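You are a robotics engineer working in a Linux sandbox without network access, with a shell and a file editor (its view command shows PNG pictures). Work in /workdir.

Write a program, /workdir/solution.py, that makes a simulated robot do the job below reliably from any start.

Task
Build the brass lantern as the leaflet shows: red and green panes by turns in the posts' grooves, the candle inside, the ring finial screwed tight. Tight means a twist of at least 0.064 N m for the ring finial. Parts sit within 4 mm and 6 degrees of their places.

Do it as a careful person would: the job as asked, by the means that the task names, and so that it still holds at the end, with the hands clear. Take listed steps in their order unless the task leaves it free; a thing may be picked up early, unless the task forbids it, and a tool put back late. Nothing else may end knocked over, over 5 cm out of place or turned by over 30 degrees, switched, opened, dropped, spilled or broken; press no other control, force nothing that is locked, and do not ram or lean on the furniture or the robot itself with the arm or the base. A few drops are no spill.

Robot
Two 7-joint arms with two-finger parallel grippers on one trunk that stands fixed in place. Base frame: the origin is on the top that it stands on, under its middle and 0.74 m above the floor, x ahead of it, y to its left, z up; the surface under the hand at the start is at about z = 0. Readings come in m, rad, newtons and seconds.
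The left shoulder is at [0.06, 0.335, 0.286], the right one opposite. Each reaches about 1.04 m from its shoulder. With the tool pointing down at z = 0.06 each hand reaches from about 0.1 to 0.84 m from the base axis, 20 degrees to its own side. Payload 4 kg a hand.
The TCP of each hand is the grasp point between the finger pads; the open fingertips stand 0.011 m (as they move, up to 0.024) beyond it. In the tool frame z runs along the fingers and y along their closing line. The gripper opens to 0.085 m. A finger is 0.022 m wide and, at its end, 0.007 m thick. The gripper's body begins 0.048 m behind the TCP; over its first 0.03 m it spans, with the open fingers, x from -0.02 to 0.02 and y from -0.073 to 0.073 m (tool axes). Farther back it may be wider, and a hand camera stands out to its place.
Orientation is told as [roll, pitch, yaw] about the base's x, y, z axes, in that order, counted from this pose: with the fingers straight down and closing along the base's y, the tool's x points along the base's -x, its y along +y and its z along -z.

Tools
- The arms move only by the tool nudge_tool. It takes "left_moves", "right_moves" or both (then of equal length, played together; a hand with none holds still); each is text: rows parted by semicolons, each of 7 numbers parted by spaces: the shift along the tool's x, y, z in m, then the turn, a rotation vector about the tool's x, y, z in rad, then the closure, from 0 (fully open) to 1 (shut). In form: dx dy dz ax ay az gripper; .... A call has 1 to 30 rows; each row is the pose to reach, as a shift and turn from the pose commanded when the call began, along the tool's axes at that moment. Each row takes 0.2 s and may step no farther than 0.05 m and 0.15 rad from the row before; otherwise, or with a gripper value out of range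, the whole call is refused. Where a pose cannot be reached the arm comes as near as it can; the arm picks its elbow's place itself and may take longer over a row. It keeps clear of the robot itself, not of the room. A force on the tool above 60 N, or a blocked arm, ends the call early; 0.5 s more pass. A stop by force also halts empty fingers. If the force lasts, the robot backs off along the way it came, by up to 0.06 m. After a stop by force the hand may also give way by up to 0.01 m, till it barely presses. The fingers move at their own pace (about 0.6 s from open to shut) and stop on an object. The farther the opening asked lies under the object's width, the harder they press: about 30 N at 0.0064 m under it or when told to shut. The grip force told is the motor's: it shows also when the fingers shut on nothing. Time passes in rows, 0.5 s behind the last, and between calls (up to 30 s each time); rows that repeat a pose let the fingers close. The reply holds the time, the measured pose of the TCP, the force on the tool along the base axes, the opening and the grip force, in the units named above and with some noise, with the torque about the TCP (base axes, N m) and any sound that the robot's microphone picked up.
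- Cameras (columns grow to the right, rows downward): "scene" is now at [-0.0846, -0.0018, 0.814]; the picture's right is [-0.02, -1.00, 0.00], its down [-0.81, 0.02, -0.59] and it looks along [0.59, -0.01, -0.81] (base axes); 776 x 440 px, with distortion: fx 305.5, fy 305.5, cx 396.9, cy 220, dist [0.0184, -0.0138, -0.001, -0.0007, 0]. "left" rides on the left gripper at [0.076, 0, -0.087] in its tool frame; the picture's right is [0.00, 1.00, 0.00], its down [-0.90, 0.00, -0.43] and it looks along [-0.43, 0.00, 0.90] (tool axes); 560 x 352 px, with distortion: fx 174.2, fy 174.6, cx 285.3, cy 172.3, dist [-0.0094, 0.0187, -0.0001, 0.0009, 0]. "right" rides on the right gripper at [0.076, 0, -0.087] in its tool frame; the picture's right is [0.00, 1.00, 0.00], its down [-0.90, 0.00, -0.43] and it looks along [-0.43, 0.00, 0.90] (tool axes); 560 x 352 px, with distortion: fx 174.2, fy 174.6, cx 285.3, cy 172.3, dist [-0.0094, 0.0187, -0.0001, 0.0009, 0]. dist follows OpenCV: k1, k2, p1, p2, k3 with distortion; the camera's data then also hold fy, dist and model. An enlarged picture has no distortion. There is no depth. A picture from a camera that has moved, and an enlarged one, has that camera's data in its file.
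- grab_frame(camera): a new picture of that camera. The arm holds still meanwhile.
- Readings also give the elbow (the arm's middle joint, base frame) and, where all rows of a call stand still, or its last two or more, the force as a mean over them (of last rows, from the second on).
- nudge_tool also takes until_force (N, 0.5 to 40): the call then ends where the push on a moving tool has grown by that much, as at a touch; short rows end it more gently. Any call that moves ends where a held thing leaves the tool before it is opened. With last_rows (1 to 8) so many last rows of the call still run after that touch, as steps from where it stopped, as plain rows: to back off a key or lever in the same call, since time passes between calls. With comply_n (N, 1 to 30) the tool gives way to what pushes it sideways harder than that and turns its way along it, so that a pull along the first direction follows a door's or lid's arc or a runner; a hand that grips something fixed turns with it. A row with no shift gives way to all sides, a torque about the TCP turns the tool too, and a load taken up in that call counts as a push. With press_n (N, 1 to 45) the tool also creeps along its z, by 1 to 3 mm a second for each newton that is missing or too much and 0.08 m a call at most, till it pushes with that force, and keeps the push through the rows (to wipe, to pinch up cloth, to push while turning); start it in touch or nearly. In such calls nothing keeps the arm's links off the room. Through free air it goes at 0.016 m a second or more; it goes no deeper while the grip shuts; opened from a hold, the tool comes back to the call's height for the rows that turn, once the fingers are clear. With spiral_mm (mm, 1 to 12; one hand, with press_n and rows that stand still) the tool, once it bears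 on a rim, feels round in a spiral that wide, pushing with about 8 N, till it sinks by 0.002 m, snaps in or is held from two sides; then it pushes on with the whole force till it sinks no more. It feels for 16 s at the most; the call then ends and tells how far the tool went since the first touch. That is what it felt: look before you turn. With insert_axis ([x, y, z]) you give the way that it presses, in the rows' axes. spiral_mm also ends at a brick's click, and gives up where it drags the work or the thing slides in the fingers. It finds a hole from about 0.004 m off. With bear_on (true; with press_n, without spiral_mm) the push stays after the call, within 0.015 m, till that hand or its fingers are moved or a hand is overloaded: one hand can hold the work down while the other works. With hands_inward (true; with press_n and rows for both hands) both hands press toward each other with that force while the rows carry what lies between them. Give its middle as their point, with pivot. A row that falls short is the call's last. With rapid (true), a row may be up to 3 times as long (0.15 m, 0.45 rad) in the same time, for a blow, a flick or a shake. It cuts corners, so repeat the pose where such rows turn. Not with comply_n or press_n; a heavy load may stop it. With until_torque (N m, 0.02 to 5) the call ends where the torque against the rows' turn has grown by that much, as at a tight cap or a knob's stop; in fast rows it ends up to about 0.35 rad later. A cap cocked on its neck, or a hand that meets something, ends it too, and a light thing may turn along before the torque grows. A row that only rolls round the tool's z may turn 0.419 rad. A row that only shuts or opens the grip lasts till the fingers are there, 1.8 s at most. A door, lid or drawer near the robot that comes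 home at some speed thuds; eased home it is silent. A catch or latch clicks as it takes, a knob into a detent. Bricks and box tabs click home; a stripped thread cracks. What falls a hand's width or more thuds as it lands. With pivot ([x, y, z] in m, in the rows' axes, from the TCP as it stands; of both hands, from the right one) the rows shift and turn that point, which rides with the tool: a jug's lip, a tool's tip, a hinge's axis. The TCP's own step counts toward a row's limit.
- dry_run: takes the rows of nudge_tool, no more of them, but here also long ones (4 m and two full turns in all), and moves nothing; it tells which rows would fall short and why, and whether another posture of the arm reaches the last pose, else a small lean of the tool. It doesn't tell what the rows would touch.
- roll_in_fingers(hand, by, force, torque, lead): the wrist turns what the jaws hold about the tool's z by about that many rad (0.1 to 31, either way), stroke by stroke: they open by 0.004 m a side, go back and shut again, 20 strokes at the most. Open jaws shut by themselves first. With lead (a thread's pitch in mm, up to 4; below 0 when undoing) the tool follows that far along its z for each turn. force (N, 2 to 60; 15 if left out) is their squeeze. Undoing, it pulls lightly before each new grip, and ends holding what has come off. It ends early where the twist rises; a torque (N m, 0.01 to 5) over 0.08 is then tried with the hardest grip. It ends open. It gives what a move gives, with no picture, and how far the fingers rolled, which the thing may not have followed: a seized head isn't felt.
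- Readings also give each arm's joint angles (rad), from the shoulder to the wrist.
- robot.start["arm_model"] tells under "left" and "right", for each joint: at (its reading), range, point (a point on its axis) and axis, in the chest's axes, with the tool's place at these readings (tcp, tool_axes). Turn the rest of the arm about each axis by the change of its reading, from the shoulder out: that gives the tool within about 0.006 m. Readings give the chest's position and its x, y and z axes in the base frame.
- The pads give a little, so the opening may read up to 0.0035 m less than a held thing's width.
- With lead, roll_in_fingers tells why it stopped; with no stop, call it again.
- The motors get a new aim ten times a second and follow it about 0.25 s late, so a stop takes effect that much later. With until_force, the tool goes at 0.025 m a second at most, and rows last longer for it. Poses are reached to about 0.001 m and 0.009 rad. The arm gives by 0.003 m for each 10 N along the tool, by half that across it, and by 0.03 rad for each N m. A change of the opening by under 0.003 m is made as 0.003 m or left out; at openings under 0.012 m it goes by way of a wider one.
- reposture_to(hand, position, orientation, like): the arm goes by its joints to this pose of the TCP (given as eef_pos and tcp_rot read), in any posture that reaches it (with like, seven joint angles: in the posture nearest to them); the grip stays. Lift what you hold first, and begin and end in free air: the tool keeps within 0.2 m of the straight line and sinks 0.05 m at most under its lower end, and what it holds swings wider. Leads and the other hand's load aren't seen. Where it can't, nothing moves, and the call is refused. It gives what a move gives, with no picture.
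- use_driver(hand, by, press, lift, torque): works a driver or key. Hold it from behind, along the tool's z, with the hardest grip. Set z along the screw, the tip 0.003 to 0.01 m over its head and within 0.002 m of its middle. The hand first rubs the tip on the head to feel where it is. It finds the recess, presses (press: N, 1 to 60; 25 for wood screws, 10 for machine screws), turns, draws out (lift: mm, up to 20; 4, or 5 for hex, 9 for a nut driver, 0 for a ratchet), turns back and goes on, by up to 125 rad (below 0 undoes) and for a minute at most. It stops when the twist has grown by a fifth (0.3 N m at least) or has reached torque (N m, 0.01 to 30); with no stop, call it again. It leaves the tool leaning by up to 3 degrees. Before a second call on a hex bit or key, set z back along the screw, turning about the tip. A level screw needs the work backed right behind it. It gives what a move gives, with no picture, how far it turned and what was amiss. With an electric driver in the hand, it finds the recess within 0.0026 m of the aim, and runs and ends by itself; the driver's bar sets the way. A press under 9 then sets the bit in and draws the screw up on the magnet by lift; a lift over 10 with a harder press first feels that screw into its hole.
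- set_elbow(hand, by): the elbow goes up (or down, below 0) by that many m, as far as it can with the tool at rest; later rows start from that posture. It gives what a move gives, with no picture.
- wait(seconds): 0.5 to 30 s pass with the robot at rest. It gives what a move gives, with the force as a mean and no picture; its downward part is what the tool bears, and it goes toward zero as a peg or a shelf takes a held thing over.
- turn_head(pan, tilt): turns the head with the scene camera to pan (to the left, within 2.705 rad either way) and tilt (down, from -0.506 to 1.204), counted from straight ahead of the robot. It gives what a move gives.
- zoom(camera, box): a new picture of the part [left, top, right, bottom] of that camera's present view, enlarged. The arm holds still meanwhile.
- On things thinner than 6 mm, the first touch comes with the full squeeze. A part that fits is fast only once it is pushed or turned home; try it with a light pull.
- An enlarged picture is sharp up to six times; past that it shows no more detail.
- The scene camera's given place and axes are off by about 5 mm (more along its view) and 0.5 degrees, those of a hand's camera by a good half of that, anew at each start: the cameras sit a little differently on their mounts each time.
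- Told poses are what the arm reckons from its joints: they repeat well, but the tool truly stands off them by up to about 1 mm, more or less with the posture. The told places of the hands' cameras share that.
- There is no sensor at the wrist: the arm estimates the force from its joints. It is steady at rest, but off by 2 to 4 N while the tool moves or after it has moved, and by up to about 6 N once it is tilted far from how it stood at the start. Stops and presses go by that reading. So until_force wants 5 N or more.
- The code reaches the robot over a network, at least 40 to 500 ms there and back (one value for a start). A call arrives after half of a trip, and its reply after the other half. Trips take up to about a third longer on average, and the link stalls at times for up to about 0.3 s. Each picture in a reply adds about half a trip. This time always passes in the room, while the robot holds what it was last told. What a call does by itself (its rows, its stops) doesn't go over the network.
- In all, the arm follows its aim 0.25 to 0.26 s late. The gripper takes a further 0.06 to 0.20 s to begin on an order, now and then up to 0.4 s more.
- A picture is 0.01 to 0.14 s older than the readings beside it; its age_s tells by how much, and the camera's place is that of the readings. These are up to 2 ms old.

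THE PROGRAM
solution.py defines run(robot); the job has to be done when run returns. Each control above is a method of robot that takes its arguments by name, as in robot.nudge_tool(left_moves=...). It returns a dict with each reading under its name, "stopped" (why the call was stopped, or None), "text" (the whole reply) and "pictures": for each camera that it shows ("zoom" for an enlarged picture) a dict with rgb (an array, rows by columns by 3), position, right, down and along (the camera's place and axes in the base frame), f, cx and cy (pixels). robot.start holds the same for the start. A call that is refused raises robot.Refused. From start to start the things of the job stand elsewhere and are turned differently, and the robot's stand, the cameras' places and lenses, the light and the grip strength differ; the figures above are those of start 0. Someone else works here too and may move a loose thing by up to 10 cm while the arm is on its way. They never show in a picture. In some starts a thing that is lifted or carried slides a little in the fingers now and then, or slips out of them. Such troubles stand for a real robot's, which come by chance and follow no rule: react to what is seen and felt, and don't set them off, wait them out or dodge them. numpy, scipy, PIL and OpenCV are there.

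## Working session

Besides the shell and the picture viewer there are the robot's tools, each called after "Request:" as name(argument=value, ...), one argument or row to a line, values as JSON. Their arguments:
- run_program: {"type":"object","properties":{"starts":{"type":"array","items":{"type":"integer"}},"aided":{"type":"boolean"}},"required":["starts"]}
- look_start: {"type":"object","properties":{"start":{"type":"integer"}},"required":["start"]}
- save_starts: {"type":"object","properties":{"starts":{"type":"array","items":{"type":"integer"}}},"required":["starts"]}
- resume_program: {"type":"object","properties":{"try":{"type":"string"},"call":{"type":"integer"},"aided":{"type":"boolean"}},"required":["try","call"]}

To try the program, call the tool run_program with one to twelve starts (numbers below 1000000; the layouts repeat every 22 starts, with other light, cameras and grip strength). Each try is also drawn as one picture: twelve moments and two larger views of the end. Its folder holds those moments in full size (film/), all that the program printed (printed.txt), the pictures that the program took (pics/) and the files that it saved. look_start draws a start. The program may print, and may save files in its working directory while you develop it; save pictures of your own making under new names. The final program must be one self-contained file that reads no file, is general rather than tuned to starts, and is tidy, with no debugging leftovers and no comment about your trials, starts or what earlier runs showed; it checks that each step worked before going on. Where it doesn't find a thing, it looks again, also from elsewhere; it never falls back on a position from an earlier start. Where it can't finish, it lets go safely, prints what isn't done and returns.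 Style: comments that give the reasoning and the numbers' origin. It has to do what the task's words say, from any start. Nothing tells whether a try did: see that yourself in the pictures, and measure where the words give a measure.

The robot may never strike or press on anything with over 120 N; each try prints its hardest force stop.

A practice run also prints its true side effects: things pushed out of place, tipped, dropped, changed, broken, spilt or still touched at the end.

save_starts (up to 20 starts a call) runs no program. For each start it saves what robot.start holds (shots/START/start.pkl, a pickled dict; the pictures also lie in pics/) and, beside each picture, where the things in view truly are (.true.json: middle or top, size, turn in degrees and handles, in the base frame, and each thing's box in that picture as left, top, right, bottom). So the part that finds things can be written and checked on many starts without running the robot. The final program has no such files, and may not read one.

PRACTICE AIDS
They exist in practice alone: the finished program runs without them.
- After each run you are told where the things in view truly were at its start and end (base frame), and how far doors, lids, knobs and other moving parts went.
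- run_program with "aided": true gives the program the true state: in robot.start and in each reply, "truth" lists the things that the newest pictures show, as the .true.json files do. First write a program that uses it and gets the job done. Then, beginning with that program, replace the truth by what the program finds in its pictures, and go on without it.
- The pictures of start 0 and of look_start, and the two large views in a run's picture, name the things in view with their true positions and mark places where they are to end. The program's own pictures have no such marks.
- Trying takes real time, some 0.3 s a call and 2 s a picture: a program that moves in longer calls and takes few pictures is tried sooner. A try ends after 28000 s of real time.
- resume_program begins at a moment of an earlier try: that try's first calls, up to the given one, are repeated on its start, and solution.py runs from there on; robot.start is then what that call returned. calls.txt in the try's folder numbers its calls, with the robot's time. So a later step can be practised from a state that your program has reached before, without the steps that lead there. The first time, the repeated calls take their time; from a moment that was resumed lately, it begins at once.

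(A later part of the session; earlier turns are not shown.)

```bash
cd /workdir; cat dev/src/e_job.py | sed -n 800,1181p
```

```text
        # With the camera in its plane, a pane's edges fall together, and any one true edge fits them all.
        edge_on = load.part in PANE_PARTS and abs((inv(slid[1]) @ view.T)[1, 3]) < 0.008
        score, T = slid if slid[0] > fast[0] + BY_CHANCE and not edge_on else fast
        mark([view], shape, T)
        if score > GOOD:
            load.held = inv(view.tool) @ T

    def see(self, hand, view, piece=None, twist=0.03):
        """Measures a built piece, or else the base, anew; gives the fit's score, or None if it is hidden."""
        shape, T = (piece.shape, self.base[hand] @ piece.T) if piece else (BASE, self.base[hand])
        others, view.blockers = view.blockers, []
        in_full = len(view.edges(shape, inv(view.T) @ T)[0])
        view.blockers = others + self.lantern(hand, piece)[piece is None:]
        score = None
        if len(view.edges(shape, inv(view.T) @ T)[0]) > np.clip(0.4 * in_full, 40, 150):
            poses = turned(T, T[:3, 3], grid((twist * bool(shape.period), 0), 0.029, (UP, UP)))
            score, U = locate([view], shape, T, poses, grid(0.0046, 0.0015), IN_SEAT if piece else ON_TABLE)
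            mark([view], shape, U)
            note("see", shape.name, round(score, 2), "top", ((apply(U, shape.top) - apply(T, shape.top)) * 1000).round(1), np.degrees(rotation_of(inv(T) @ U)).round(1))
            if score > GOOD and piece:
                piece.T = inv(self.base[hand]) @ U
            elif score > GOOD:
                self.base[hand] = U
        view.blockers = others
        return score

    def seat_for(self, hand, piece):
        """The seat in the hand's reckoning, moved by as much as the tops of the pieces that form it."""
        shifts = [apply(bearer.T, bearer.shape.top) - apply(bearer.seat, bearer.shape.top) for bearer in piece.bearers]
        return self.base[hand] @ pose(np.mean(shifts or [np.zeros(3)], 0) * (1, 1, 0)) @ piece.seat

    def hover(self, hand, piece):
        """Brings the load close over its seat and looks at both; gives the view."""
        load, aim = hand.load, self.over_seat(hand, piece, hand.load.held)
        if norm((aim - hand.T)[:2, 3]) > 0.1:
            hand.travel(aim)
        else:
            hand.go(raised(hand.T, aim), aim)
        marks = [apply(self.base[hand] @ bearer.T, bearer.shape.corners) for bearer in piece.bearers]
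        marks = marks or [apply(self.base[hand], BASE.corners)]
        view = hand.look(np.vstack(marks + [apply(hand.T @ load.held, piece.shape.corners)]), 0.008)
        if piece.part not in PANE_PARTS or load.makeshift:
            self.see_held(load, view)
        view.blockers.append((piece.shape, view.tool @ load.held))
        if not load.makeshift:  # else the hand leans, and from so low the camera misjudges distances by 3 mm
            for bearer in piece.bearers:
                self.see(hand, view, bearer)
        if not piece.bearers and (self.see(hand, view) or 0) < GOOD:
            raise Mishap("the base is not where it was")
        view.blockers.pop()
        return view

    @staticmethod
    def feed_pane(hand, view, seat, attempt):
        """Gets a pane's foot into the two grooves; tells whether it is in.

        The grooves leave it only 0.8 mm either way along its width, but the posts lean aside at a
        touch. So it is tilted by 12 degrees, which makes one corner 10 mm lower than the other.
        That corner goes in 2 mm short of its post and then nudges the post away, which makes
        room for the other corner.
        """
        load = hand.load
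        mouth, tilt = seat @ lift(load.part.depth), np.radians(12)
        side = min((1, -1), key=lambda s: hand.strain(mouth @ pose(0.012 * UP, (0, tilt * s, 0)) @ inv(load.held)))

        def foot(along, height, angle=0.0, across=0.0):
            """The tool's pose for the pane's foot at that place, counted from between the posts' tops."""
            return mouth @ pose((along * side, across, height), (0, angle * side, 0)) @ inv(load.held)

        # Seen edge on, a slide down in the fingers looks like one along them; a touch on a post tells which.
        if not hand.feel(foot(-0.012, HOVER - 0.002), foot(-0.012, -0.012), pace=0.002):
            return False
        sunk = (mouth - hand.T @ load.held)[2, 3]
        T, pads = lift(sunk) @ view.tool @ load.held, tool(*split(view.tool @ lift(0.014))[:2])
        slides = grid((0.012, 0), 0.001, pads[:3, [0, 2]].T)
        score, U = locate([view], load.part.shape, T, [T], slides, HELD_TOUCHED, pads)
        load.held = inv(view.tool) @ (U if score > GOOD else T)
        note("touched", round(sunk * 1000, 1), round(score, 2), (load.held[:3, 3] * 1000).round(1))
        mark([view], load.part.shape, U)
        # Across, a groove's mouth leaves 1.6 mm either way. The arm strays by about 0.8, and more when it leans.
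        for across in np.array([0, 0.0008, -0.0008]) * (1 + (attempt + load.makeshift) % 3):
            hand.go(raised(hand.T, foot(0, 0.012)), foot(-0.002, 0.011, tilt, across), pace=0.015)
            way = ((-0.002, 0.008, tilt), (-0.002, -0.0005, tilt), (0.0035, -0.0005, tilt), (0.0035, -0.007, 0))
            # The turns of this way make the force reading jump by over 7 N.
            if not hand.feel(*(foot(*step, across) for step in way), foot(0, -0.013), force=10):
                return True
            note("miss", across, ((inv(seat) @ hand.T @ load.held)[:3, 3] * 1000).round(1), np.degrees(tilt_of(hand.T @ load.held)).round(1))
        return False

    def slide_home(self, hand, piece, seat):
        """Slides a pane down its grooves; tells whether it got home, and if not, keeps hold of it.

        It may bind in the last 8 mm, and fingers on its edges stop on the posts; then they let go and
        push on its top. If it stays high, it is wedged beside the grooves and is taken by its faces.
        """
        part, load = piece.part, hand.load
        goal = seat @ inv(load.held)
        hand.feel(lift(-0.008) @ goal)
        short = hand.T[2, 3] - goal[2, 3]
        note("put", part.name, ((hand.T - goal)[:3, 3] * 1000).round(1))
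        if not load.makeshift and not 0.003 < short < 0.008:
            return short <= 0.003
        hand.go(lift(0.004) @ hand.T)
        hand.grip(gape(hand.width))
        self.lost_at[part] = seat[:3, 3]
        home = tool(apply(seat, part.shape.top) + finger_reach(0) * UP, split(hand.T)[1])
        hand.go(raised(hand.T, lift(0.075) @ home), lift(0.075) @ home)
        hand.grip(0)
        hand.feel(lift(-0.002) @ home)
        short = hand.T[2, 3] - home[2, 3]
        note("pushed home", round(short * 1000, 1))
        if short <= 0.003:
            return True
        T = lift(short) @ seat
        T = self.measure(hand, part, T, split(T @ self.choose_grasp(hand, piece, T))[1], [])
        self.take(hand, part, T, self.choose_grasp(hand, piece, T))
        hand.load.source = self.home.get(part, load.source)
        return False

    @staticmethod
    def sink(hand, seat, attempt):
        """Lowers any other part into its seat by feel, and after a miss also feels round; tells whether it is in."""
        part, goal = hand.load.part, seat @ inv(hand.load.held)
        # Halfway in, a part falls the rest of the way; the finial goes only as far as its thread.
        home = part.depth - 0.003 if part is FINIAL_PART else min(part.depth / 2, 0.008)
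        hand.go(lift(hand.T[2, 3] - goal[2, 3]) @ goal, lift(part.depth + 0.008) @ goal)
        hand.feel(lift(part.depth + 0.004) @ goal, lift(-0.008) @ goal)
        short = hand.T[2, 3] - goal[2, 3]
        # Well above the rim it has met something else, which feeling round would only shove about.
        if home < short < part.depth + (0.005 if attempt else -0.001):
            note("put first", part.name, ((hand.T - goal)[:3, 3] * 1000).round(1))
            hand.feel_round()
            hand.feel(lift(goal[2, 3] - 0.008 - hand.T[2, 3]) @ hand.T)
        note("put", part.name, ((hand.T - goal)[:3, 3] * 1000).round(1))
        return hand.T[2, 3] - goal[2, 3] < home

    def insert(self, hand, piece):
        """Puts the load into its seat; after a miss it looks again."""
        for attempt in range(5):
            view = self.hover(hand, piece)
            seat = alike(piece.shape, self.seat_for(hand, piece), view.tool @ hand.load.held)
            piece.T = inv(self.base[hand]) @ seat
            if piece.part not in PANE_PARTS:
                if self.sink(hand, seat, attempt):
                    return
            elif self.feed_pane(hand, view, seat, attempt) and self.slide_home(hand, piece, seat):
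                return
            note("not in", ((hand.T @ hand.load.held - seat)[:3, 3] * 1000).round(1))
        raise Mishap(f"the {piece.part.name} does not go into its seat")

    def is_seated(self, hand, piece):
        """Looks at a piece from close above, if need be from two more sides; tells whether it is there."""
        T = self.base[hand] @ piece.T
        yaw = split(hand.T)[1]
        for extra in (0, 1, -1):
            over = hand.drawn_in(tool(apply(T, piece.shape.top) + 0.055 * UP, yaw + extra))
            if norm((over - hand.T)[:2, 3]) > 0.03:
                hand.travel(over)
            else:
                hand.go(raised(hand.T, over), over)
            if (self.see(hand, hand.look(apply(T, piece.shape.corners)), piece) or 0) > piece.part.least:
                return True
        return False

    def place(self, piece):
        """Fetches a part, seats it, lets go and checks it."""
        dump(self, piece.part)
        self.pick(piece)
        hand = self.busy
        self.insert(hand, piece)
        if piece.part is FINIAL_PART:  # two of its six turns hold it fast
            hand.roll(2)
            piece.T = piece.T @ lift(4 * PITCH)
        hand.grip(piece.part.opening)
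        piece.done = self.is_seated(hand, piece)
        if not piece.done:
            self.lost_at[piece.part] = hand.T[:3, 3]
            raise Mishap(f"the {piece.part.name} is not in its seat")
        self.astray, self.rejected = None, []
        for hand in self.hands:
            hand.skyline = max(hand.skyline, apply(piece.seat, piece.shape.top)[2])

    # ---- screwing tight

    def straddle_finial(self, hand):
        """Brings the open fingers to both sides of the finial, on the base's axis."""
        aim = tool(apply(self.base[hand] @ self.pieces[-1].seat, 0.039 * UP), hand.easiest_yaw(self.base[hand]))
        if norm((aim - hand.T)[:2, 3]) > 0.01:
            hand.travel(hand.drawn_in(lift(0.05) @ aim), FINIAL_PART.opening)
        hand.opening = FINIAL_PART.opening
        hand.go(raised(aim, hand.T))
        if hand.feel(aim, pace=0.005):
            raise Mishap("the fingers met something on their way to the finial")

    def see_top(self, hand):
        """Measures crown, roof and finial, which the screwing twists by up to 10 degrees."""
        view = hand.look(apply(self.base[hand] @ self.pieces[-3].seat, np.vstack([CROWN.corners, 0.145 * UP])), 0.003)
        for piece in self.pieces[-3:]:
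            if (self.see(hand, view, piece, 0.2) or 0) < GOOD:
                raise Mishap(f"the {piece.part.name} is not in its seat")
        note("top", " | ".join(show(piece.T) for piece in self.pieces[-3:]))
        return [inv(piece.seat) @ alike(piece.shape, piece.T, piece.seat) for piece in self.pieces[-3:]]

    def tighten(self):
        """Runs the finial down its thread, then proves the twist in a slow turn with the hardest grip."""
        hand, finial = self.busy, self.pieces[-1]
        for _ in range(6):
            self.straddle_finial(hand)
            if not hand.roll(2):
                continue
            self.straddle_finial(hand)
            self.shut(hand, FINIAL_PART, self.base[hand] @ finial.seat, FINIAL_PART.width)
            hand.load, finial.T = None, finial.seat
            # The posts give way by 8 degrees before they bear a twist.
            bears = hand.send([turn(angle) for angle in np.arange(1, 31) * 0.01], until_torque=TWIST)["stopped"]
            note("bears", bears)
            down = self.see_top(hand)[-1][2, 3] < 0.003
            hand.grip(FINIAL_PART.opening)
            if bears and down:
                self.tight = True
                return
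            if bears:  # it has jammed on the way, so it is backed off
                hand.roll(-1)
        raise Mishap("the finial does not get tight")

    def straighten(self):
        """Turns and shifts the twisted top back by the finial, which takes far less than would undo it."""
        hand = self.busy
        for attempt in range(5):
            top = self.see_top(hand)[:2]
            # The share of the 6 degrees and 4 mm allowed; the pictures tell it to about a quarter.
            off = max(max(abs(yaw_of(D)) / np.radians(6), norm(D[:2, 3]) / 0.004) for D in top)
            self.straight = off < 1
            if off < 0.45 + 0.07 * attempt or attempt == 4:
                return
            self.straddle_finial(hand)
            hand.grip(0)
            crown, roof, _ = self.see_top(hand)
            # The roof has 2 degrees of play in the crown, and has to drag the crown along.
            angle = np.clip(yaw_of(roof) + np.clip(yaw_of(crown), -0.035, 0.035), -0.22, 0.05)
            hand.go(pose(-self.base[hand][:3, :3] @ roof[:3, 3] * (1, 1, 0)) @ hand.T @ turn(angle), pace=0.001)
            self.see_top(hand)
            hand.grip(FINIAL_PART.opening)

    # ---- the whole job

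    def let_go(self):
        """Puts back whatever the hands hold, and draws them back from what they were at."""
        for hand in sorted(self.hands, key=lambda hand: bool(hand.load)):
            if hand.load:
                hand.send([np.eye(4)])  # it may have lost its load while the other hand moved
                self.use(hand)
                part, source = hand.load.part, hand.load.source
                self.lost_at[part] = apply(self.set_down(hand, source, 0.012 + 0.023 * part.racked), part.shape.middle)
            elif hand is self.busy or abs(hand.T[1, 3]) < 0.35:
                if hand.opening < hand.width - 0.002:
                    hand.grip(min(hand.width + 0.015, OPEN))
                hand.withdraw()
                if hand is not self.busy:
                    self.park(hand)

    def inspect(self):
        """After a mishap: is the base where it was, is all still in its seat, has the part fallen into its own?"""
        hand = self.busy
        pieces = [piece for piece in self.pieces if piece.done or piece is self.astray
                  and norm((self.lost_at[piece.part] - (self.base[hand] @ piece.seat)[:3, 3])[:2]) < 0.04]
        if hand.skyline > 0.14:
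            pieces = [piece for piece in pieces if piece.seat[2, 3] > 0.1]  # the crown hides and holds the rest
        hand.travel(hand.drawn_in(tool(self.base[hand][:3, 3] + (-0.06, 0, hand.skyline + 0.1), PI)), OPEN)
        view = hand.look(apply(self.base[hand], np.vstack([BASE.corners, BASE.corners + hand.skyline * UP])))
        if (self.see(hand, view) or 0) < GOOD and hand.skyline < 0.14:
            with suppress(Trouble):  # the walls may merely hide it
                self.follow_base()
        sure = [piece for piece in pieces if piece.done and (self.see(hand, view, piece) or 0) > 0.55]
        for piece in pieces:
            if piece not in sure:
                piece.done = self.is_seated(hand, piece)

    def recover(self, trouble):
        """Lets go, looks over the work if it may have suffered, and sorts out a rack that may be in disorder."""
        if isinstance(trouble, OutOfReach):
            trouble.hand.unwind()
        self.let_go()
        if self.shaken and len(self.base) == 2:
            self.inspect()
        piece, self.astray, self.shaken = self.astray, None, False
        if piece and piece.part.racked and not piece.done:
            self.look_for(piece.part)

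    def persist(self, step, *arguments, tries=10):
        """Runs a step until it works; each try begins by recovering from the last trouble."""
        for self.attempt in range(tries):
            try:
                if self.trouble:
                    self.recover(self.trouble)
                self.trouble = None
                return step(*arguments)
            except (Trouble, self.robot.Refused) as trouble:
                print(f"Trouble: {trouble}.")
                note("TROUBLE", trouble)
                self.trouble, self.shaken = trouble, self.shaken or isinstance(trouble, Mishap)
                if isinstance(trouble, Slip):
                    self.lost_at[trouble.part] = trouble.place
        raise Trouble("the same step keeps failing")

    def take_stock(self, hand, x, y, parts):
        """Calibrates a hand's camera on the base, and finds the parts on that hand's side."""
        self.use(hand)
        self.calibrate(hand, self.find_base())
        self.find_parts(x, y, parts)

    def secure_finial(self):
        """The finial lies on its side and could roll off the table, so it is stood up before all else."""
        if not self.loose[FINIAL_PART]:
            self.look_for(FINIAL_PART)
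        _, T = self.loose[FINIAL_PART].pop()
        self.loose[FINIAL_PART] = [(1, self.raise_up(self.use(self.right), FINIAL_PART, T))]

    def undone(self):
        return [piece for piece in self.pieces if not piece.done]

    def place_next(self):
        """The panes' order is free: the colour of one that leans comes first, and the other if that keeps failing."""
        undone = self.undone()
        if undone and undone[0].part in PANE_PARTS:
            undone = sorted((piece for piece in undone if piece.part in PANE_PARTS),
                            key=lambda piece: not any(askew(T) and not lies(T) for _, T in self.loose[piece.part]))
            if self.attempt > 6:
                undone.sort(key=lambda piece, first=undone[0].part: piece.part is first)
        for piece in undone[:1]:
            self.place(piece)

    def finish(self):
        if not self.undone() and not self.tight:
            self.tighten()
        if not self.undone():
            self.straighten()

    def leave(self):
        self.let_go()
        self.park(self.busy)

    def build(self):
        for hand in self.hands:
            self.persist(hand.unwind)
        self.persist(self.take_stock, self.left, 0.5, 0.26, [CROWN_PART, *PANE_PARTS])
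        self.persist(self.take_stock, self.right, 0.55, -0.33,
                     [POST_PART, ROOF_PART, CANDLE_PART, CUP_PART, FINIAL_PART])
        self.holders = [T for _, T in self.loose[POST_PART]]
        # The far sockets come first, while the left hand still has posts within its reach.
        base = self.base[self.right]
        self.pieces[2:8] = sorted(self.pieces[2:8], key=lambda post: -norm(self.right.stretch(base @ post.seat)))
        with suppress(Trouble):  # there will be more room for it at the end
            self.persist(self.secure_finial, tries=4)
        self.assemble()

    def assemble(self):
        # Looking over the work after a mishap may show that an earlier piece has to be done again.
        for _ in range(2 * len(self.pieces)):
            self.persist(self.place_next if self.undone() else self.finish)
            if self.tight and not self.undone():
                return

    def report(self):
        missing = Counter(piece.part.name for piece in self.undone())
        if missing:
            return "Not done. Not in place: " + ", ".join(f"{count} x {name}" for name, count in missing.items()) + "."
        if not self.tight:
            return "Not done: the finial is not tight."
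        if not self.straight:
            return "Not done: crown and roof are not straight on the posts."
        return "The lantern is built, and its finial is tight."


def run(robot):
    job = Job(robot)
    with suppress(Trouble):
        job.build()
    job.trouble = None  # there is nothing to look for any more
    with suppress(Trouble):
        job.persist(job.leave)
    print(job.report())
```

```bash
cd /workdir; cat dev/src/d_hand.py dev/src/a_head.py
```

```text
# ------------------------------------------------------------------------------------- hands

DOWN = np.diag([-1.0, 1.0, -1.0, 1.0])  # the tool's axes at roll, pitch and yaw 0
OPEN = 0.085
PITCH = 0.001  # of the finial's thread


def tool(place, yaw, lean=(0, 0, 0)):
    """The tool pointing down, turned by `yaw`, then leant over by a level rotation vector."""
    return pose(place, lean) @ turn(yaw) @ DOWN


def split(T):
    lean = swing(UP, -T[:3, 2])
    return T[:3, 3], yaw_of(pose(rotation=-lean) @ T @ DOWN), lean


class Load:
    """What a hand holds: the part, its pose in the tool's frame, and where it can be put back."""

    def __init__(self, part, held, width, source):
        self.part, self.held, self.width, self.source = part, held, width, source
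        self.makeshift = False  # whether it was taken as it had fallen, not by one of its usual grasps


class Hand:
    """One arm with its gripper and its camera."""

    def __init__(self, robot, name):
        self.robot, self.name = robot, name
        self.side = 1 if name == "left" else -1
        self.shoulder = np.array([0.06, 0.335 * self.side, 0.286])
        self.fix = np.eye(4)     # from the camera's told pose to its true one
        self.mount = np.eye(4)   # the camera's told pose on the tool
        self.offset = np.eye(4)  # from the tool's readings to the frame in which the camera's place is told
        self.pairs = []          # (the tool's reading, the camera's told pose) at each picture
        self.opening = OPEN
        self.load = None
        self.skyline = 0.13      # the top of the tallest thing on its ways: at first the posts
        self.read(robot.start)
        self.lens = View(robot.grab_frame(camera=name)["pictures"][name])
        self.relate(self.lens)

    def read(self, reply):
        rotation = Rotation.from_euler("xyz", reply[self.name + "_tcp_rot"]).as_rotvec()
        self.reading = pose(reply[self.name + "_eef_pos"], rotation) @ DOWN
        self.T = self.offset @ self.reading
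        self.width = reply[self.name + "_grip_width"]
        self.joints = reply[self.name + "_joint angles"]
        return reply

    def relate(self, view):
        """Notes where the tool stands at a picture.

        The camera's told place differs from the tool's reading by its mount, which turns with the
        tool, and by a level offset of about 1.5 mm, which does not. Least squares over all pictures
        tell the two apart; a weak pull to zero keeps the offset there until the tool has turned.
        """
        self.pairs.append((self.reading, view.told))
        factors = [np.hstack([told[:3, :3], np.eye(3, 2)]) for _, told in self.pairs] + [0.1 * np.eye(2, 5, 3)]
        gaps = [(told - reading)[:3, 3] for reading, told in self.pairs] + [np.zeros(2)]
        x = np.linalg.lstsq(np.vstack(factors), np.concatenate(gaps), rcond=None)[0]
        rotation = rotation_of(np.mean([inv(reading) @ told for reading, told in self.pairs], 0))
        self.mount, self.offset = pose(rotation=rotation) @ pose(x[:3]), pose((*x[3:], 0))
        view.tool = self.T = view.told @ inv(self.mount)

    def easiest_yaw(self, T):
        """The last joint is in the middle of its range where the camera faces nearly away from the shoulder."""
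        return np.arctan2(*(T[:3, 3] - self.shoulder)[1::-1]) + 2.87 * self.side

    def winding(self, T):
        """How far the last joint is turned at that pose (it can go 3.05 rad either way), and the yaw unwrapped."""
        yaw, middle = split(T)[1], self.easiest_yaw(T)
        return wrap(yaw - middle), middle + wrap(yaw - middle)

    def rows(self, steps):
        """The steps as the robot takes them. Past half a turn, the rotation vectors go on growing."""
        rows, last = [], np.zeros(3)
        for D in steps:
            short = rotation_of(D)
            last = min((short, short - 2 * PI * unit(short)), key=lambda rotation: norm(rotation - last))
            rows.append((*D[:3, 3], *last, 1 - self.opening / OPEN))
        return {self.name + "_moves": ";".join(" ".join(f"{value:.5f}" for value in row) for row in rows)}

    def send(self, steps, **options):
        reply = self.read(self.robot.nudge_tool(**self.rows(steps), **options))
        if self.load and self.width < self.load.width / 2:
            load, self.load = self.load, None
            raise Slip(load.part, apply(self.T @ load.held, load.part.shape.middle))
        if any("out of reach" in key for key in reply):
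            raise OutOfReach(self)
        return reply

    def path(self, poses, pace, rest=0, turning=0.14):
        """Rows along straight lines through the poses, turning the way that the wrist can go."""
        rows, last = [], self.T
        for T in poses:
            a, b = (np.r_[split(P)[0], self.winding(P)[1], split(P)[2]] for P in (last, T))
            d = b - a
            n = int(max(norm(d[:3]) / pace, (abs(d[3]) + norm(d[4:])) / turning) + 0.999)
            rows += [tool(x[:3], x[3], x[4:]) for x in np.linspace(a, b, n + 1)[1:]] + [T] * rest
            last = T
        return rows

    def go(self, *poses, pace=0.045):
        rows, start = self.path(poses, pace) or [self.T], self.T
        for k in range(0, len(rows), 30):
            stopped = self.send([inv(start) @ T for T in rows[k:k + 30]])["stopped"]
            if stopped:
                raise Mishap(f"the {self.name} hand was stopped: {stopped}")
            start = rows[k:k + 30][-1]

    def stretch(self, T):
        """From the shoulder to the wrist, which lies 0.31 m behind the TCP; the arm spans 0.735 m."""
        return apply(T, (0, 0, -0.31)) - self.shoulder

    def bend(self, T):
        """The angle between the tool and the forearm, with the elbow up; the wrist bends to 2.04 rad.

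        The upper arm is 0.421 m long, the forearm 0.314 m.
        """
        arm = self.stretch(T)
        droop = np.arccos(np.clip((arm @ arm + 0.314 ** 2 - 0.421 ** 2) / (2 * 0.314 * norm(arm)), -1, 1))
        forearm = apply(pose(rotation=droop * unit(np.cross(UP, arm))), arm)
        return norm(swing(forearm, T[:3, 2]))

    def strain(self, T):
        """How awkward a pose is; it grows steeply near the end of the wrist's or the arm's range."""
        winding, length = abs(self.winding(T)[0]), norm(self.stretch(T))
        beyond = 5 * (winding - 2.55), 10 * (self.bend(T) - 1.8), 40 * (length - 0.71), 40 * (0.32 - length)
        return 0.05 * winding + abs(length - 0.53) + np.maximum(beyond, 0).sum()

    def drawn_in(self, T):
        """The pose moved level toward the shoulder as far as need be to leave 2.5 cm of reach."""
        arm = self.stretch(T)
        excess = norm(arm[:2]) - np.sqrt(max(0.71 ** 2 - arm[2] ** 2, 0.1))
        return pose(-max(excess, 0) * unit(arm * (1, 1, 0))) @ T

    def climb(self, T, height):
        """The way up from a pose: clear of its place, then upright, then inward if the arm is too short."""
        place, yaw, lean = split(T)
        way = []
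        if norm(lean) > 0.15:
            rise = np.clip(height - place[2], 0, 0.1) * UP
            way = [tool(place + 0.4 * rise, yaw, 0.8 * lean)]  # rising alone would bend the wrist further
            T = tool(place + rise, yaw)
            way.append(T)
        top = raised(T, lift(height))
        arm = self.stretch(T)
        room = np.sqrt(max(0.725 ** 2 - norm(arm[:2]) ** 2, 0)) - arm[2]
        return way + [lift(np.clip(room, 0, top[2, 3] - T[2, 3])) @ T, self.drawn_in(top)]

    def arch(self, start, end):
        """Up, across with the fingertips or their load 3 cm above everything, and down."""
        hang = apply(self.load.held, self.load.part.shape.corners)[:, 2].max() if self.load else 0
        height = max(self.skyline + max(hang, 0.04) + 0.03, end[2, 3])
        return self.climb(start, height) + self.climb(end, height)[::-1] + [end]

    def travel(self, T, opening=None, wary=False):
        """Goes to the pose in an arch; if wary, the way down goes by feel, with 15 N since turns upset the reading."""
        self.opening = self.opening if opening is None else opening
        way = self.arch(self.T, T)
        top = len(way) - wary * len(self.climb(T, 0))
        self.go(*way[:top])
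        if wary and self.feel(*way[top:], force=15, pace=0.012):
            raise Trouble(f"the {self.name} hand met something on its way down")

    def withdraw(self):
        """Draws the open fingers back from what they were at, by 4 cm or as far as the arm can."""
        if self.T[2, 3] < self.skyline + 0.08:
            with suppress(OutOfReach):
                self.go(self.T @ lift(-0.04))

    def unwind(self):
        """Rises and goes by its joints to an easy posture, in which the camera looks back over the table."""
        with suppress(OutOfReach):
            self.go(*self.climb(self.T, 0.36))
        if self.T[2, 3] > self.skyline + 0.1:  # such a move may sink by 5 cm
            self.read(self.robot.reposture_to(hand=self.name, position=[0.5, 0.38 * self.side, 0.36],
                                              orientation=[0, 0, PI], like=[0, 0.4, 0, 1.3, 0, 1.4, 0]))

    def reaches(self, *poses):
        """Whether the arm could travel to the poses one after the other."""
        way = [T for a, b in zip((self.T,) + poses, poses) for T in self.arch(a, b)]
        reply = self.robot.dry_run(**self.rows([inv(self.T) @ T for T in self.path(way, 1, turning=1.2)]))
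        return "every row is in reach" in reply["text"]

    def feel(self, *poses, force=7, pace=0.003):
        """Moves slowly through the poses; tells whether it touched something on the way.

        The force reading is off by up to 4 N in motion, hence the 7 N. The arm lags, so it rests
        for a row at each pose.
        """
        length = sum(norm((b - a)[:3, 3]) for a, b in zip((self.T,) + poses, poses))
        rows = self.path(poses, max(pace, length / (30 - 3 * len(poses))), rest=1)
        return bool(self.send([inv(self.T) @ T for T in rows], until_force=force)["stopped"])

    def feel_round(self):
        """Presses lightly on a rim and circles until the load sinks in."""
        self.send([np.eye(4)] * 3, press_n=8, spiral_mm=3, insert_axis=(-self.T[2, :3]).tolist())

    def roll(self, turns):
        """Screws what is between the fingers, and ends open and unwound; tells whether the twist rose."""
        self.load = None
        reply = self.read(self.robot.roll_in_fingers(hand=self.name, by=2 * PI * turns, force=15, torque=0.1,
                                                     lead=np.sign(turns) * PITCH / MM))
        self.opening = max(self.width, 0.042)
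        self.send([turn(angle) for angle in np.linspace(0, self.joints[6], 10)])
        return bool(reply["stopped"])

    def grip(self, opening):
        self.opening, self.load = opening, None
        self.send([np.eye(4)])

    def look(self, points, margin=0.01):
        """An enlarged picture that takes in the points; its .tool is where the tool then stands."""
        lens = self.lens
        seen = apply(inv(self.T @ self.mount @ self.fix), np.atleast_2d(points))
        pixels, border = lens.pixels(seen), lens.f * margin / max(seen[:, 2].min(), 0.05)
        low, high = pixels.min(0) - border, pixels.max(0) + border
        half = lens.size * np.clip(((high - low) / lens.size).max(), 1 / 6, 0.98) / 2
        middle = np.clip((low + high) / 2, half, lens.size - half)
        box = [round(value) for value in (*(middle - half), *(middle + half))]
        view = View(self.robot.zoom(camera=self.name, box=box)["pictures"]["zoom"], self.fix)
        self.relate(view)
        view.blockers = [(draw_fingers(round(self.width / MM)), view.tool)]
        return view

"""Builds the brass lantern: cup, candle, six posts, six panes, crown, roof, ring finial.

Every part is found by matching an edge model of it in the hand cameras' pictures, and is fetched
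by the hand that reaches both it and its seat best. Before a part goes in, one picture shows both
the part in the fingers and its seat, so that slips in the grip and the arm's own errors drop out.
It then goes in by feel, and another picture checks that it sits. After any trouble the hands let
go, the work is looked over, the part is looked for anew and the step is done again.

Lengths are in m, except in the parts' drawings, which are in mm. A pose is a 4 x 4 matrix.
"""
from collections import Counter
from contextlib import suppress
from functools import cache
from itertools import product

import cv2
import numpy as np
from numpy.linalg import inv, norm
from scipy.optimize import least_squares
from scipy.spatial import ConvexHull
from scipy.spatial.transform import Rotation

MM = 1e-3
PI = np.pi
SIXTH = PI / 3
UP = np.array([0.0, 0.0, 1.0])


class Trouble(Exception):
    """A step did not work; the message says how."""


class OutOfReach(Trouble):
    """The arm stopped short of its aim."""

    def __init__(self, hand):
        super().__init__(f"the {hand.name} hand cannot reach its aim")
        self.hand = hand


class Mishap(Trouble):
    """Something fell, stuck or was bumped, so what is already built may have suffered."""


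class Slip(Mishap):
    """A part fell out of the fingers over that place."""

    def __init__(self, part, place):
        super().__init__(f"the {part.name} slipped out of the fingers")
        self.part, self.place = part, place


# ---------------------------------------------------------------------------------- geometry

def pose(place=(0, 0, 0), rotation=(0, 0, 0)):
    T = np.eye(4)
    T[:3, :3] = cv2.Rodrigues(np.array(rotation, float))[0]
    T[:3, 3] = place
    return T


def turn(angle):
    return pose(rotation=(0, 0, angle))


def lift(height):
    return pose((0, 0, height))


def raised(T, other):
    """The pose lifted to the other's height, if it is lower than that."""
    return lift(max(other[2, 3] - T[2, 3], 0)) @ T


def apply(T, points):
    return np.asarray(points, float) @ T[:3, :3].T + T[:3, 3]


def unit(v):
    return v / np.maximum(norm(v, axis=-1, keepdims=True), 1e-12)


def wrap(angle, period=2 * PI):
    return (angle + period / 2) % period - period / 2


def rotation_of(T):
    return Rotation.from_matrix(T[:3, :3]).as_rotvec()


def yaw_of(T):
    return np.arctan2(T[1, 0], T[0, 0])


def tilt_of(T):
    return np.arccos(np.clip(T[2, 2], -1, 1))


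def swing(a, b):
    """The shortest rotation vector that takes direction a to direction b."""
    axis = np.cross(a, b)
    return unit(axis) * np.arctan2(norm(axis), np.dot(a, b))


def grid(reach, step, axes=((1, 0, 0), (0, 1, 0))):
    """Shifts on a grid along two axes, up to `reach` (one figure or one for each) either way."""
    a, b = (np.arange(-int(r / step), int(r / step) + 1) * step for r in np.broadcast_to(reach, 2))
    return np.array(list(product(a, b))) @ np.array(axes, float)
```

```bash
cd /workdir; grep -n "TROUBLE" runs/032_start74/log.txt | cut -c1-200; wc -l runs/032_start74/log.txt; cat dev/lg.sh; cat dev/t_31b.py; cat dev/t_31.py | head -50
```

```text
115:[100 238] TROUBLE the finial does not stand up
184:[157 367] TROUBLE the finial does not stand up
254:[215 500] TROUBLE the finial does not stand up
323:[272 626] TROUBLE the finial does not stand up
458:[363 811] TROUBLE the post slipped out of the fingers
719:[550 1281] TROUBLE the controller broke the call off; the robot may have moved
747:[583 1408] TROUBLE no finial is to be seen
769:[608 1455] TROUBLE the finial is not where it was seen
796:[640 1524] TROUBLE no finial is to be seen
820:[669 1576] TROUBLE no finial is to be seen
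833:[683 1620] TROUBLE the finial is not where it was seen
847:[698 1658] TROUBLE the finial is not where it was seen
861:[713 1698] TROUBLE the finial is not where it was seen
886:[743 1768] TROUBLE no finial is to be seen
908:[768 1814] TROUBLE the finial is not where it was seen
911 runs/032_start74/log.txt
#!/bin/bash
# lg.sh RUN [from-call to-call]
awk -v a=${2:-0} -v b=${3:-99999} '{c=substr($1,2)+0; if (c>=a && c<=b) print}' /workdir/runs/$1/log.txt | grep "${P:-TROUBLE\|miss\|not fed\|put first\|\] top\|bears\|fallen\|\] way\|pushed\|DROP\|RESCUED\|Trace\|Error\|end real\|DONE}" | cut -c1-${W:-170}
exec(open('/workdir/dev/t_31.py').read().split("ims=[]\nfor run")[0])
j=job(pose((0.572,0.063,0))@turn(np.radians(57)),(2,3,4,5)); part=PANE_PARTS[0]
for x,z,s in ((0.4702,0.0575,0.27),(0.4618,0.0657,0.39),(0.474,0.058,0.2)):
  T=pose((x,0.249,z),(0,np.arcsin(s),0))@turn(PI/2)@lift(-0.05); t=time.time()
  j.loose[part]=[(0.7,pose((x,0.245,0.008))@turn(PI/2)) for x in (0.515,0.55,0.585,0.62)]
  try: j.plan_rescue(j.left,j.pieces[8],T)
  except Trouble as e: print(e)
  print(time.time()-t)
# standing small parts up
j=job(pose((0.572,0.063,0))@turn(np.radians(57)),()); j.holders=[pose((x,y,0.009)) for x in (0.45,0.506) for y in (-0.21,-0.157,-0.104)]
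j.loose[POST_PART]=[(0.7,T) for T in j.holders]; j.close_in=lambda *a:None; j.take=lambda *a:None; j.set_down=lambda h,T,*a:T
for part,place,yaw in ((FINIAL_PART,(0.6,-0.12,0.008),1),(CUP_PART,(0.62,-0.4,0),2),(CANDLE_PART,(0.6,-0.25,0.008),-1),(FINIAL_PART,(0.53,-0.18,0.008),3)):
  t=time.time(); j.stand_up(j.right,part,pose(place)@turn(yaw)@lying(part.width/2,part.waist)); print(part.name,round(time.time()-t,1))
import sys; sys.argv=['','pane']; exec(open('/workdir/dev/t_multi.py').read().split("ims=[]; VERBOSE")[0])
VERBOSE=True
def load(run,calls):
    S={p['call']:p for p in pickle.load(open(f'/workdir/runs/{run}/shots.pkl','rb'))}
    return views(dict(S=S,k=calls),'k')
def job(base,done):
    j=mock(dict(hand='left',base=base,others={},holders=[],word='pane'))
    for k,p in enumerate(j.pieces): p.done=k in done
    return j
ims=[]
for run,wide,close,xy,base,done in (('031_start4',(210,212,214),(225,227,229),(0.477,0.24),pose((0.502,0.061,0))@turn(np.radians(49)),(2,3,4,5,8)),
                         ('031_start4',(275,277,279),None,(0.56,0.24),pose((0.502,0.061,0))@turn(np.radians(49)),(2,3,4,5,8,9)),
                         ('031_start8',(214,216,218),(220,222,224),(0.47,0.245),pose((0.572,0.063,0))@turn(np.radians(57)),(2,3,4,5))):
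    S=[p['call'] for p in pickle.load(open(f'/workdir/runs/{run}/shots.pkl','rb'))]
    j=job(base,done); vs=load(run,wide); j.look_round=lambda *a:vs; t=time.time(); print(run,wide)
    j.sort_out(*xy,PANE_PARTS); print('  t',round(time.time()-t)); ims+=[draw(v,0.75) for v in vs]
    for part in PANE_PARTS:
      f=list(j.loose[part])
      for k,(m,U) in enumerate(f):
        if askew(U) and not lies(U):
            j.loose[part]=[x for i,x in enumerate(f) if i!=k]; t=time.time()
            try:
                if close: vc=load(run,close); j.look_round=lambda *a:vc; U=j.study_fallen(j.busy,part,U); ims+=[draw(v,0.75) for v in vc]
                j.plan_rescue(j.busy,next(p for p in j.pieces[10:] if p.part is part),U); print('  plan t',round(time.time()-t))
            except Trouble as e: print('  TROUBLE',e)
            j.loose[part]=f
sheet(ims,3)
```

```bash
cd /workdir; ls runs/032_start74; tail -5 runs/032_start74/calls.txt | cut -c1-200; cat runs/032_start74/printed.txt | tail -30 | cut -c1-200
```

```text
calls.txt
film.png
log.txt
printed.txt
solution.py
states.pkl
766 1810.8 s zoom
767 1813.7 s nudge_tool
768 1814.0 s zoom
769 1816.4 s nudge_tool
770 1820.4 s nudge_tool
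Trouble: the finial does not stand up.
Trouble: the finial does not stand up.
Trouble: the finial does not stand up.
Trouble: the finial does not stand up.
Trouble: the post slipped out of the fingers.
Trouble: the controller broke the call off; the robot may have moved.
Trouble: no finial is to be seen.
Trouble: the finial is not where it was seen.
Trouble: no finial is to be seen.
Trouble: no finial is to be seen.
Trouble: the finial is not where it was seen.
Trouble: the finial is not where it was seen.
Trouble: the finial is not where it was seen.
Trouble: no finial is to be seen.
Trouble: the finial is not where it was seen.
Not done. Not in place: 1 x finial.
```

```bash
cd /workdir; sed -n 690,724p runs/032_start74/log.txt | cut -c1-220; sed -n 536,560p runs/032_start74/calls.txt | cut -c1-200; grep -l "broke the call" runs/*/printed.txt
```

```text
[528 1235]    . nudge r [ 0.5956 -0.1147  0.0631] F [2.8, -1.3, -0.2] M [0.11, 0.32, -0.02] w 0.0387 q7 0.297  
[529 1236]    . nudge r [ 0.5955 -0.1149  0.0625] F [2.8, -0.5, -0.6] M [0.01, 0.36, 0.05] w 0.0387 q7 0.297  
[530 1238]    . nudge r [ 0.5875 -0.1225  0.0355] F [1.3, -0.8, 0.1] M [0.14, 0.23, 0.18] w 0.0387 q7 0.284  
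[531 1239]    . nudge r [ 0.5877 -0.1225  0.0358] F [1.4, -0.8, 0.3] M [0.14, 0.23, 0.18] w 0.0276 q7 0.284  
[531 1239] gripped 0.0276 [ 588.1 -121.6   35.8] y44.9 t155.1
[532 1245]    . nudge r [ 0.6038 -0.3195  0.046 ] F [1.7, 0.6, -0.6] M [-0.19, 0.06, 0.23] w 0.0276 q7 2.032  
[533 1248]    . nudge r [ 0.6062 -0.3192  0.0357] F [1.0, -0.5, 0.1] M [-0.01, 0.07, 0.39] w 0.0276 q7 2.039 stopped in row 11 (right hand): the force on the tool changed by as much as was asked; the 
[533 1248] set down [ 611.4 -306.4    9.8] y-112.3 t0.4
[534 1249]    . nudge r [ 0.6062 -0.3192  0.0356] F [1.0, -0.4, -0.4] M [0.0, 0.07, 0.38] w 0.0423 q7 2.039  
[535 1251]    . nudge r [ 0.593  -0.3519  0.0517] F [2.3, -0.5, 0.8] M [-0.18, 0.21, 0.24] w 0.0423 q7 2.028  
[536 1256]    . nudge r [ 0.5413 -0.3472  0.1901] F [1.0, 0.2, -0.1] M [0.01, 0.12, -0.02] w 0.0504 q7 0.476  
[537 1256] believe finial 0.88 tint 0.89 [ 611.4 -306.2    9.2] y67.5 t2.9 [0.03 0.04 1.  ]
[538 1260]    . nudge r [ 0.6121 -0.307   0.0867] F [2.6, -1.7, 0.4] M [0.25, 0.37, 0.0] w 0.0504 q7 0.394  
[539 1260] believe finial 0.7 tint 0.93 [ 612.1 -305.4    9. ] y67.6 t0.2 [-0.  0.  1.]
[540 1263]    . nudge r [ 0.5382 -0.3366  0.1907] F [1.6, -1.0, -0.1] M [0.09, 0.27, 0.02] w 0.0504 q7 0.351  
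[541 1263] believe finial 0.87 tint 0.89 [ 610.6 -305.8    9. ] y67.5 t3.1 [0.05 0.03 1.  ]
[542 1266]    . nudge r [ 0.6122 -0.3072  0.0858] F [2.7, -0.3, 0.8] M [0.0, 0.46, 0.02] w 0.0504 q7 0.276  
[543 1266] believe finial 0.72 tint 0.93 [ 611.9 -305.3    8.7] y67.3 t0.3 [-0.  0.  1.]
[544 1268]    . nudge r [ 0.6107 -0.3049  0.0742] F [2.5, 0.5, 0.5] M [-0.1, 0.36, 0.11] w 0.0504 q7 0.267  
[545 1271]    . nudge r [ 0.6121 -0.3069  0.0434] F [1.2, -1.5, 0.9] M [0.17, 0.28, 0.1] w 0.0504 q7 0.281  
[546 1272]    . nudge r [ 0.612  -0.3067  0.0435] F [1.6, -1.3, 1.3] M [0.14, 0.32, 0.07] w 0.0276 q7 0.281  
[546 1272] gripped 0.0276 [ 612.4 -305.8   43.5] y22.6 t179.7
[547 1276]    . nudge r [0.5713 0.0628 0.2694] F [1.3, -0.2, -0.2] M [-0.07, 0.3, 0.07] w 0.0276 q7 0.019  
[548 1276] held 0.58 [-0.3  0.2  0.4] [ 0. -0.  0.]
[548 1276] held 0.59 [-0.9  0.1  1.2] [ 0.1 -0.2  0. ]
[548 1276] see roof 0.59 top [-0.1  0.4  0.1] [-0.   0.2 -0. ]
[549 1278]    . nudge r [0.5728 0.0617 0.2634] F [1.0, 0.7, 0.4] M [-0.09, 0.35, 0.17] w 0.0276 q7 0.019  
[550 1281]    . nudge r [0.5722 0.0624 0.25  ] F [0.6, -1.0, 0.3] M [0.18, 0.23, 0.07] w 0.0276 q7 0.016 stopped in row 10 (right hand): the force on the tool changed by as much as was asked; the 
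[550 1281] put finial [0.3 0.4 6.6]
[550 1281] TROUBLE the controller broke the call off; the robot may have moved
[551 1339]    . nudge r [0.5701 0.0634 0.2496] F [2.1, -1.2, 0.6] M [0.16, 0.41, 0.11] w 0.0423 q7 0.19  
[552 1340]    . nudge r [0.5695 0.0643 0.2894] F [0.8, 0.8, -0.4] M [-0.21, 0.21, 0.03] w 0.0423 q7 0.202  
[552 1340] STATE finial
[553 1342]    . nudge r [ 0.53   -0.0702  0.3305] F [2.4, -1.3, 0.3] M [0.22, 0.51, -0.1] w 0.0423 q7 -0.504  
[555 1345]    . nudge r [ 0.5795 -0.1879  0.3286] F [1.4, -0.7, -0.6] M [0.16, 0.24, 0.02] w 0.0423 q7 -0.253  
536 1255.8 s nudge_tool
537 1256.1 s zoom
538 1259.7 s nudge_tool
539 1259.9 s zoom
540 1263.3 s nudge_tool
541 1263.5 s zoom
542 1266.3 s nudge_tool
543 1266.5 s zoom
544 1268.2 s nudge_tool
545 1270.6 s nudge_tool
546 1271.9 s nudge_tool
547 1276.2 s nudge_tool
548 1276.5 s zoom
549 1278.2 s nudge_tool
550 1281.0 s nudge_tool
551 1338.7 s nudge_tool
552 1339.6 s nudge_tool
553 1342.4 s nudge_tool
554 1342.7 s zoom
555 1344.9 s nudge_tool
556 1345.2 s zoom
557 1349.8 s nudge_tool
558 1353.1 s nudge_tool
559 1353.4 s zoom
560 1355.2 s nudge_tool
runs/032_start74/printed.txt
```

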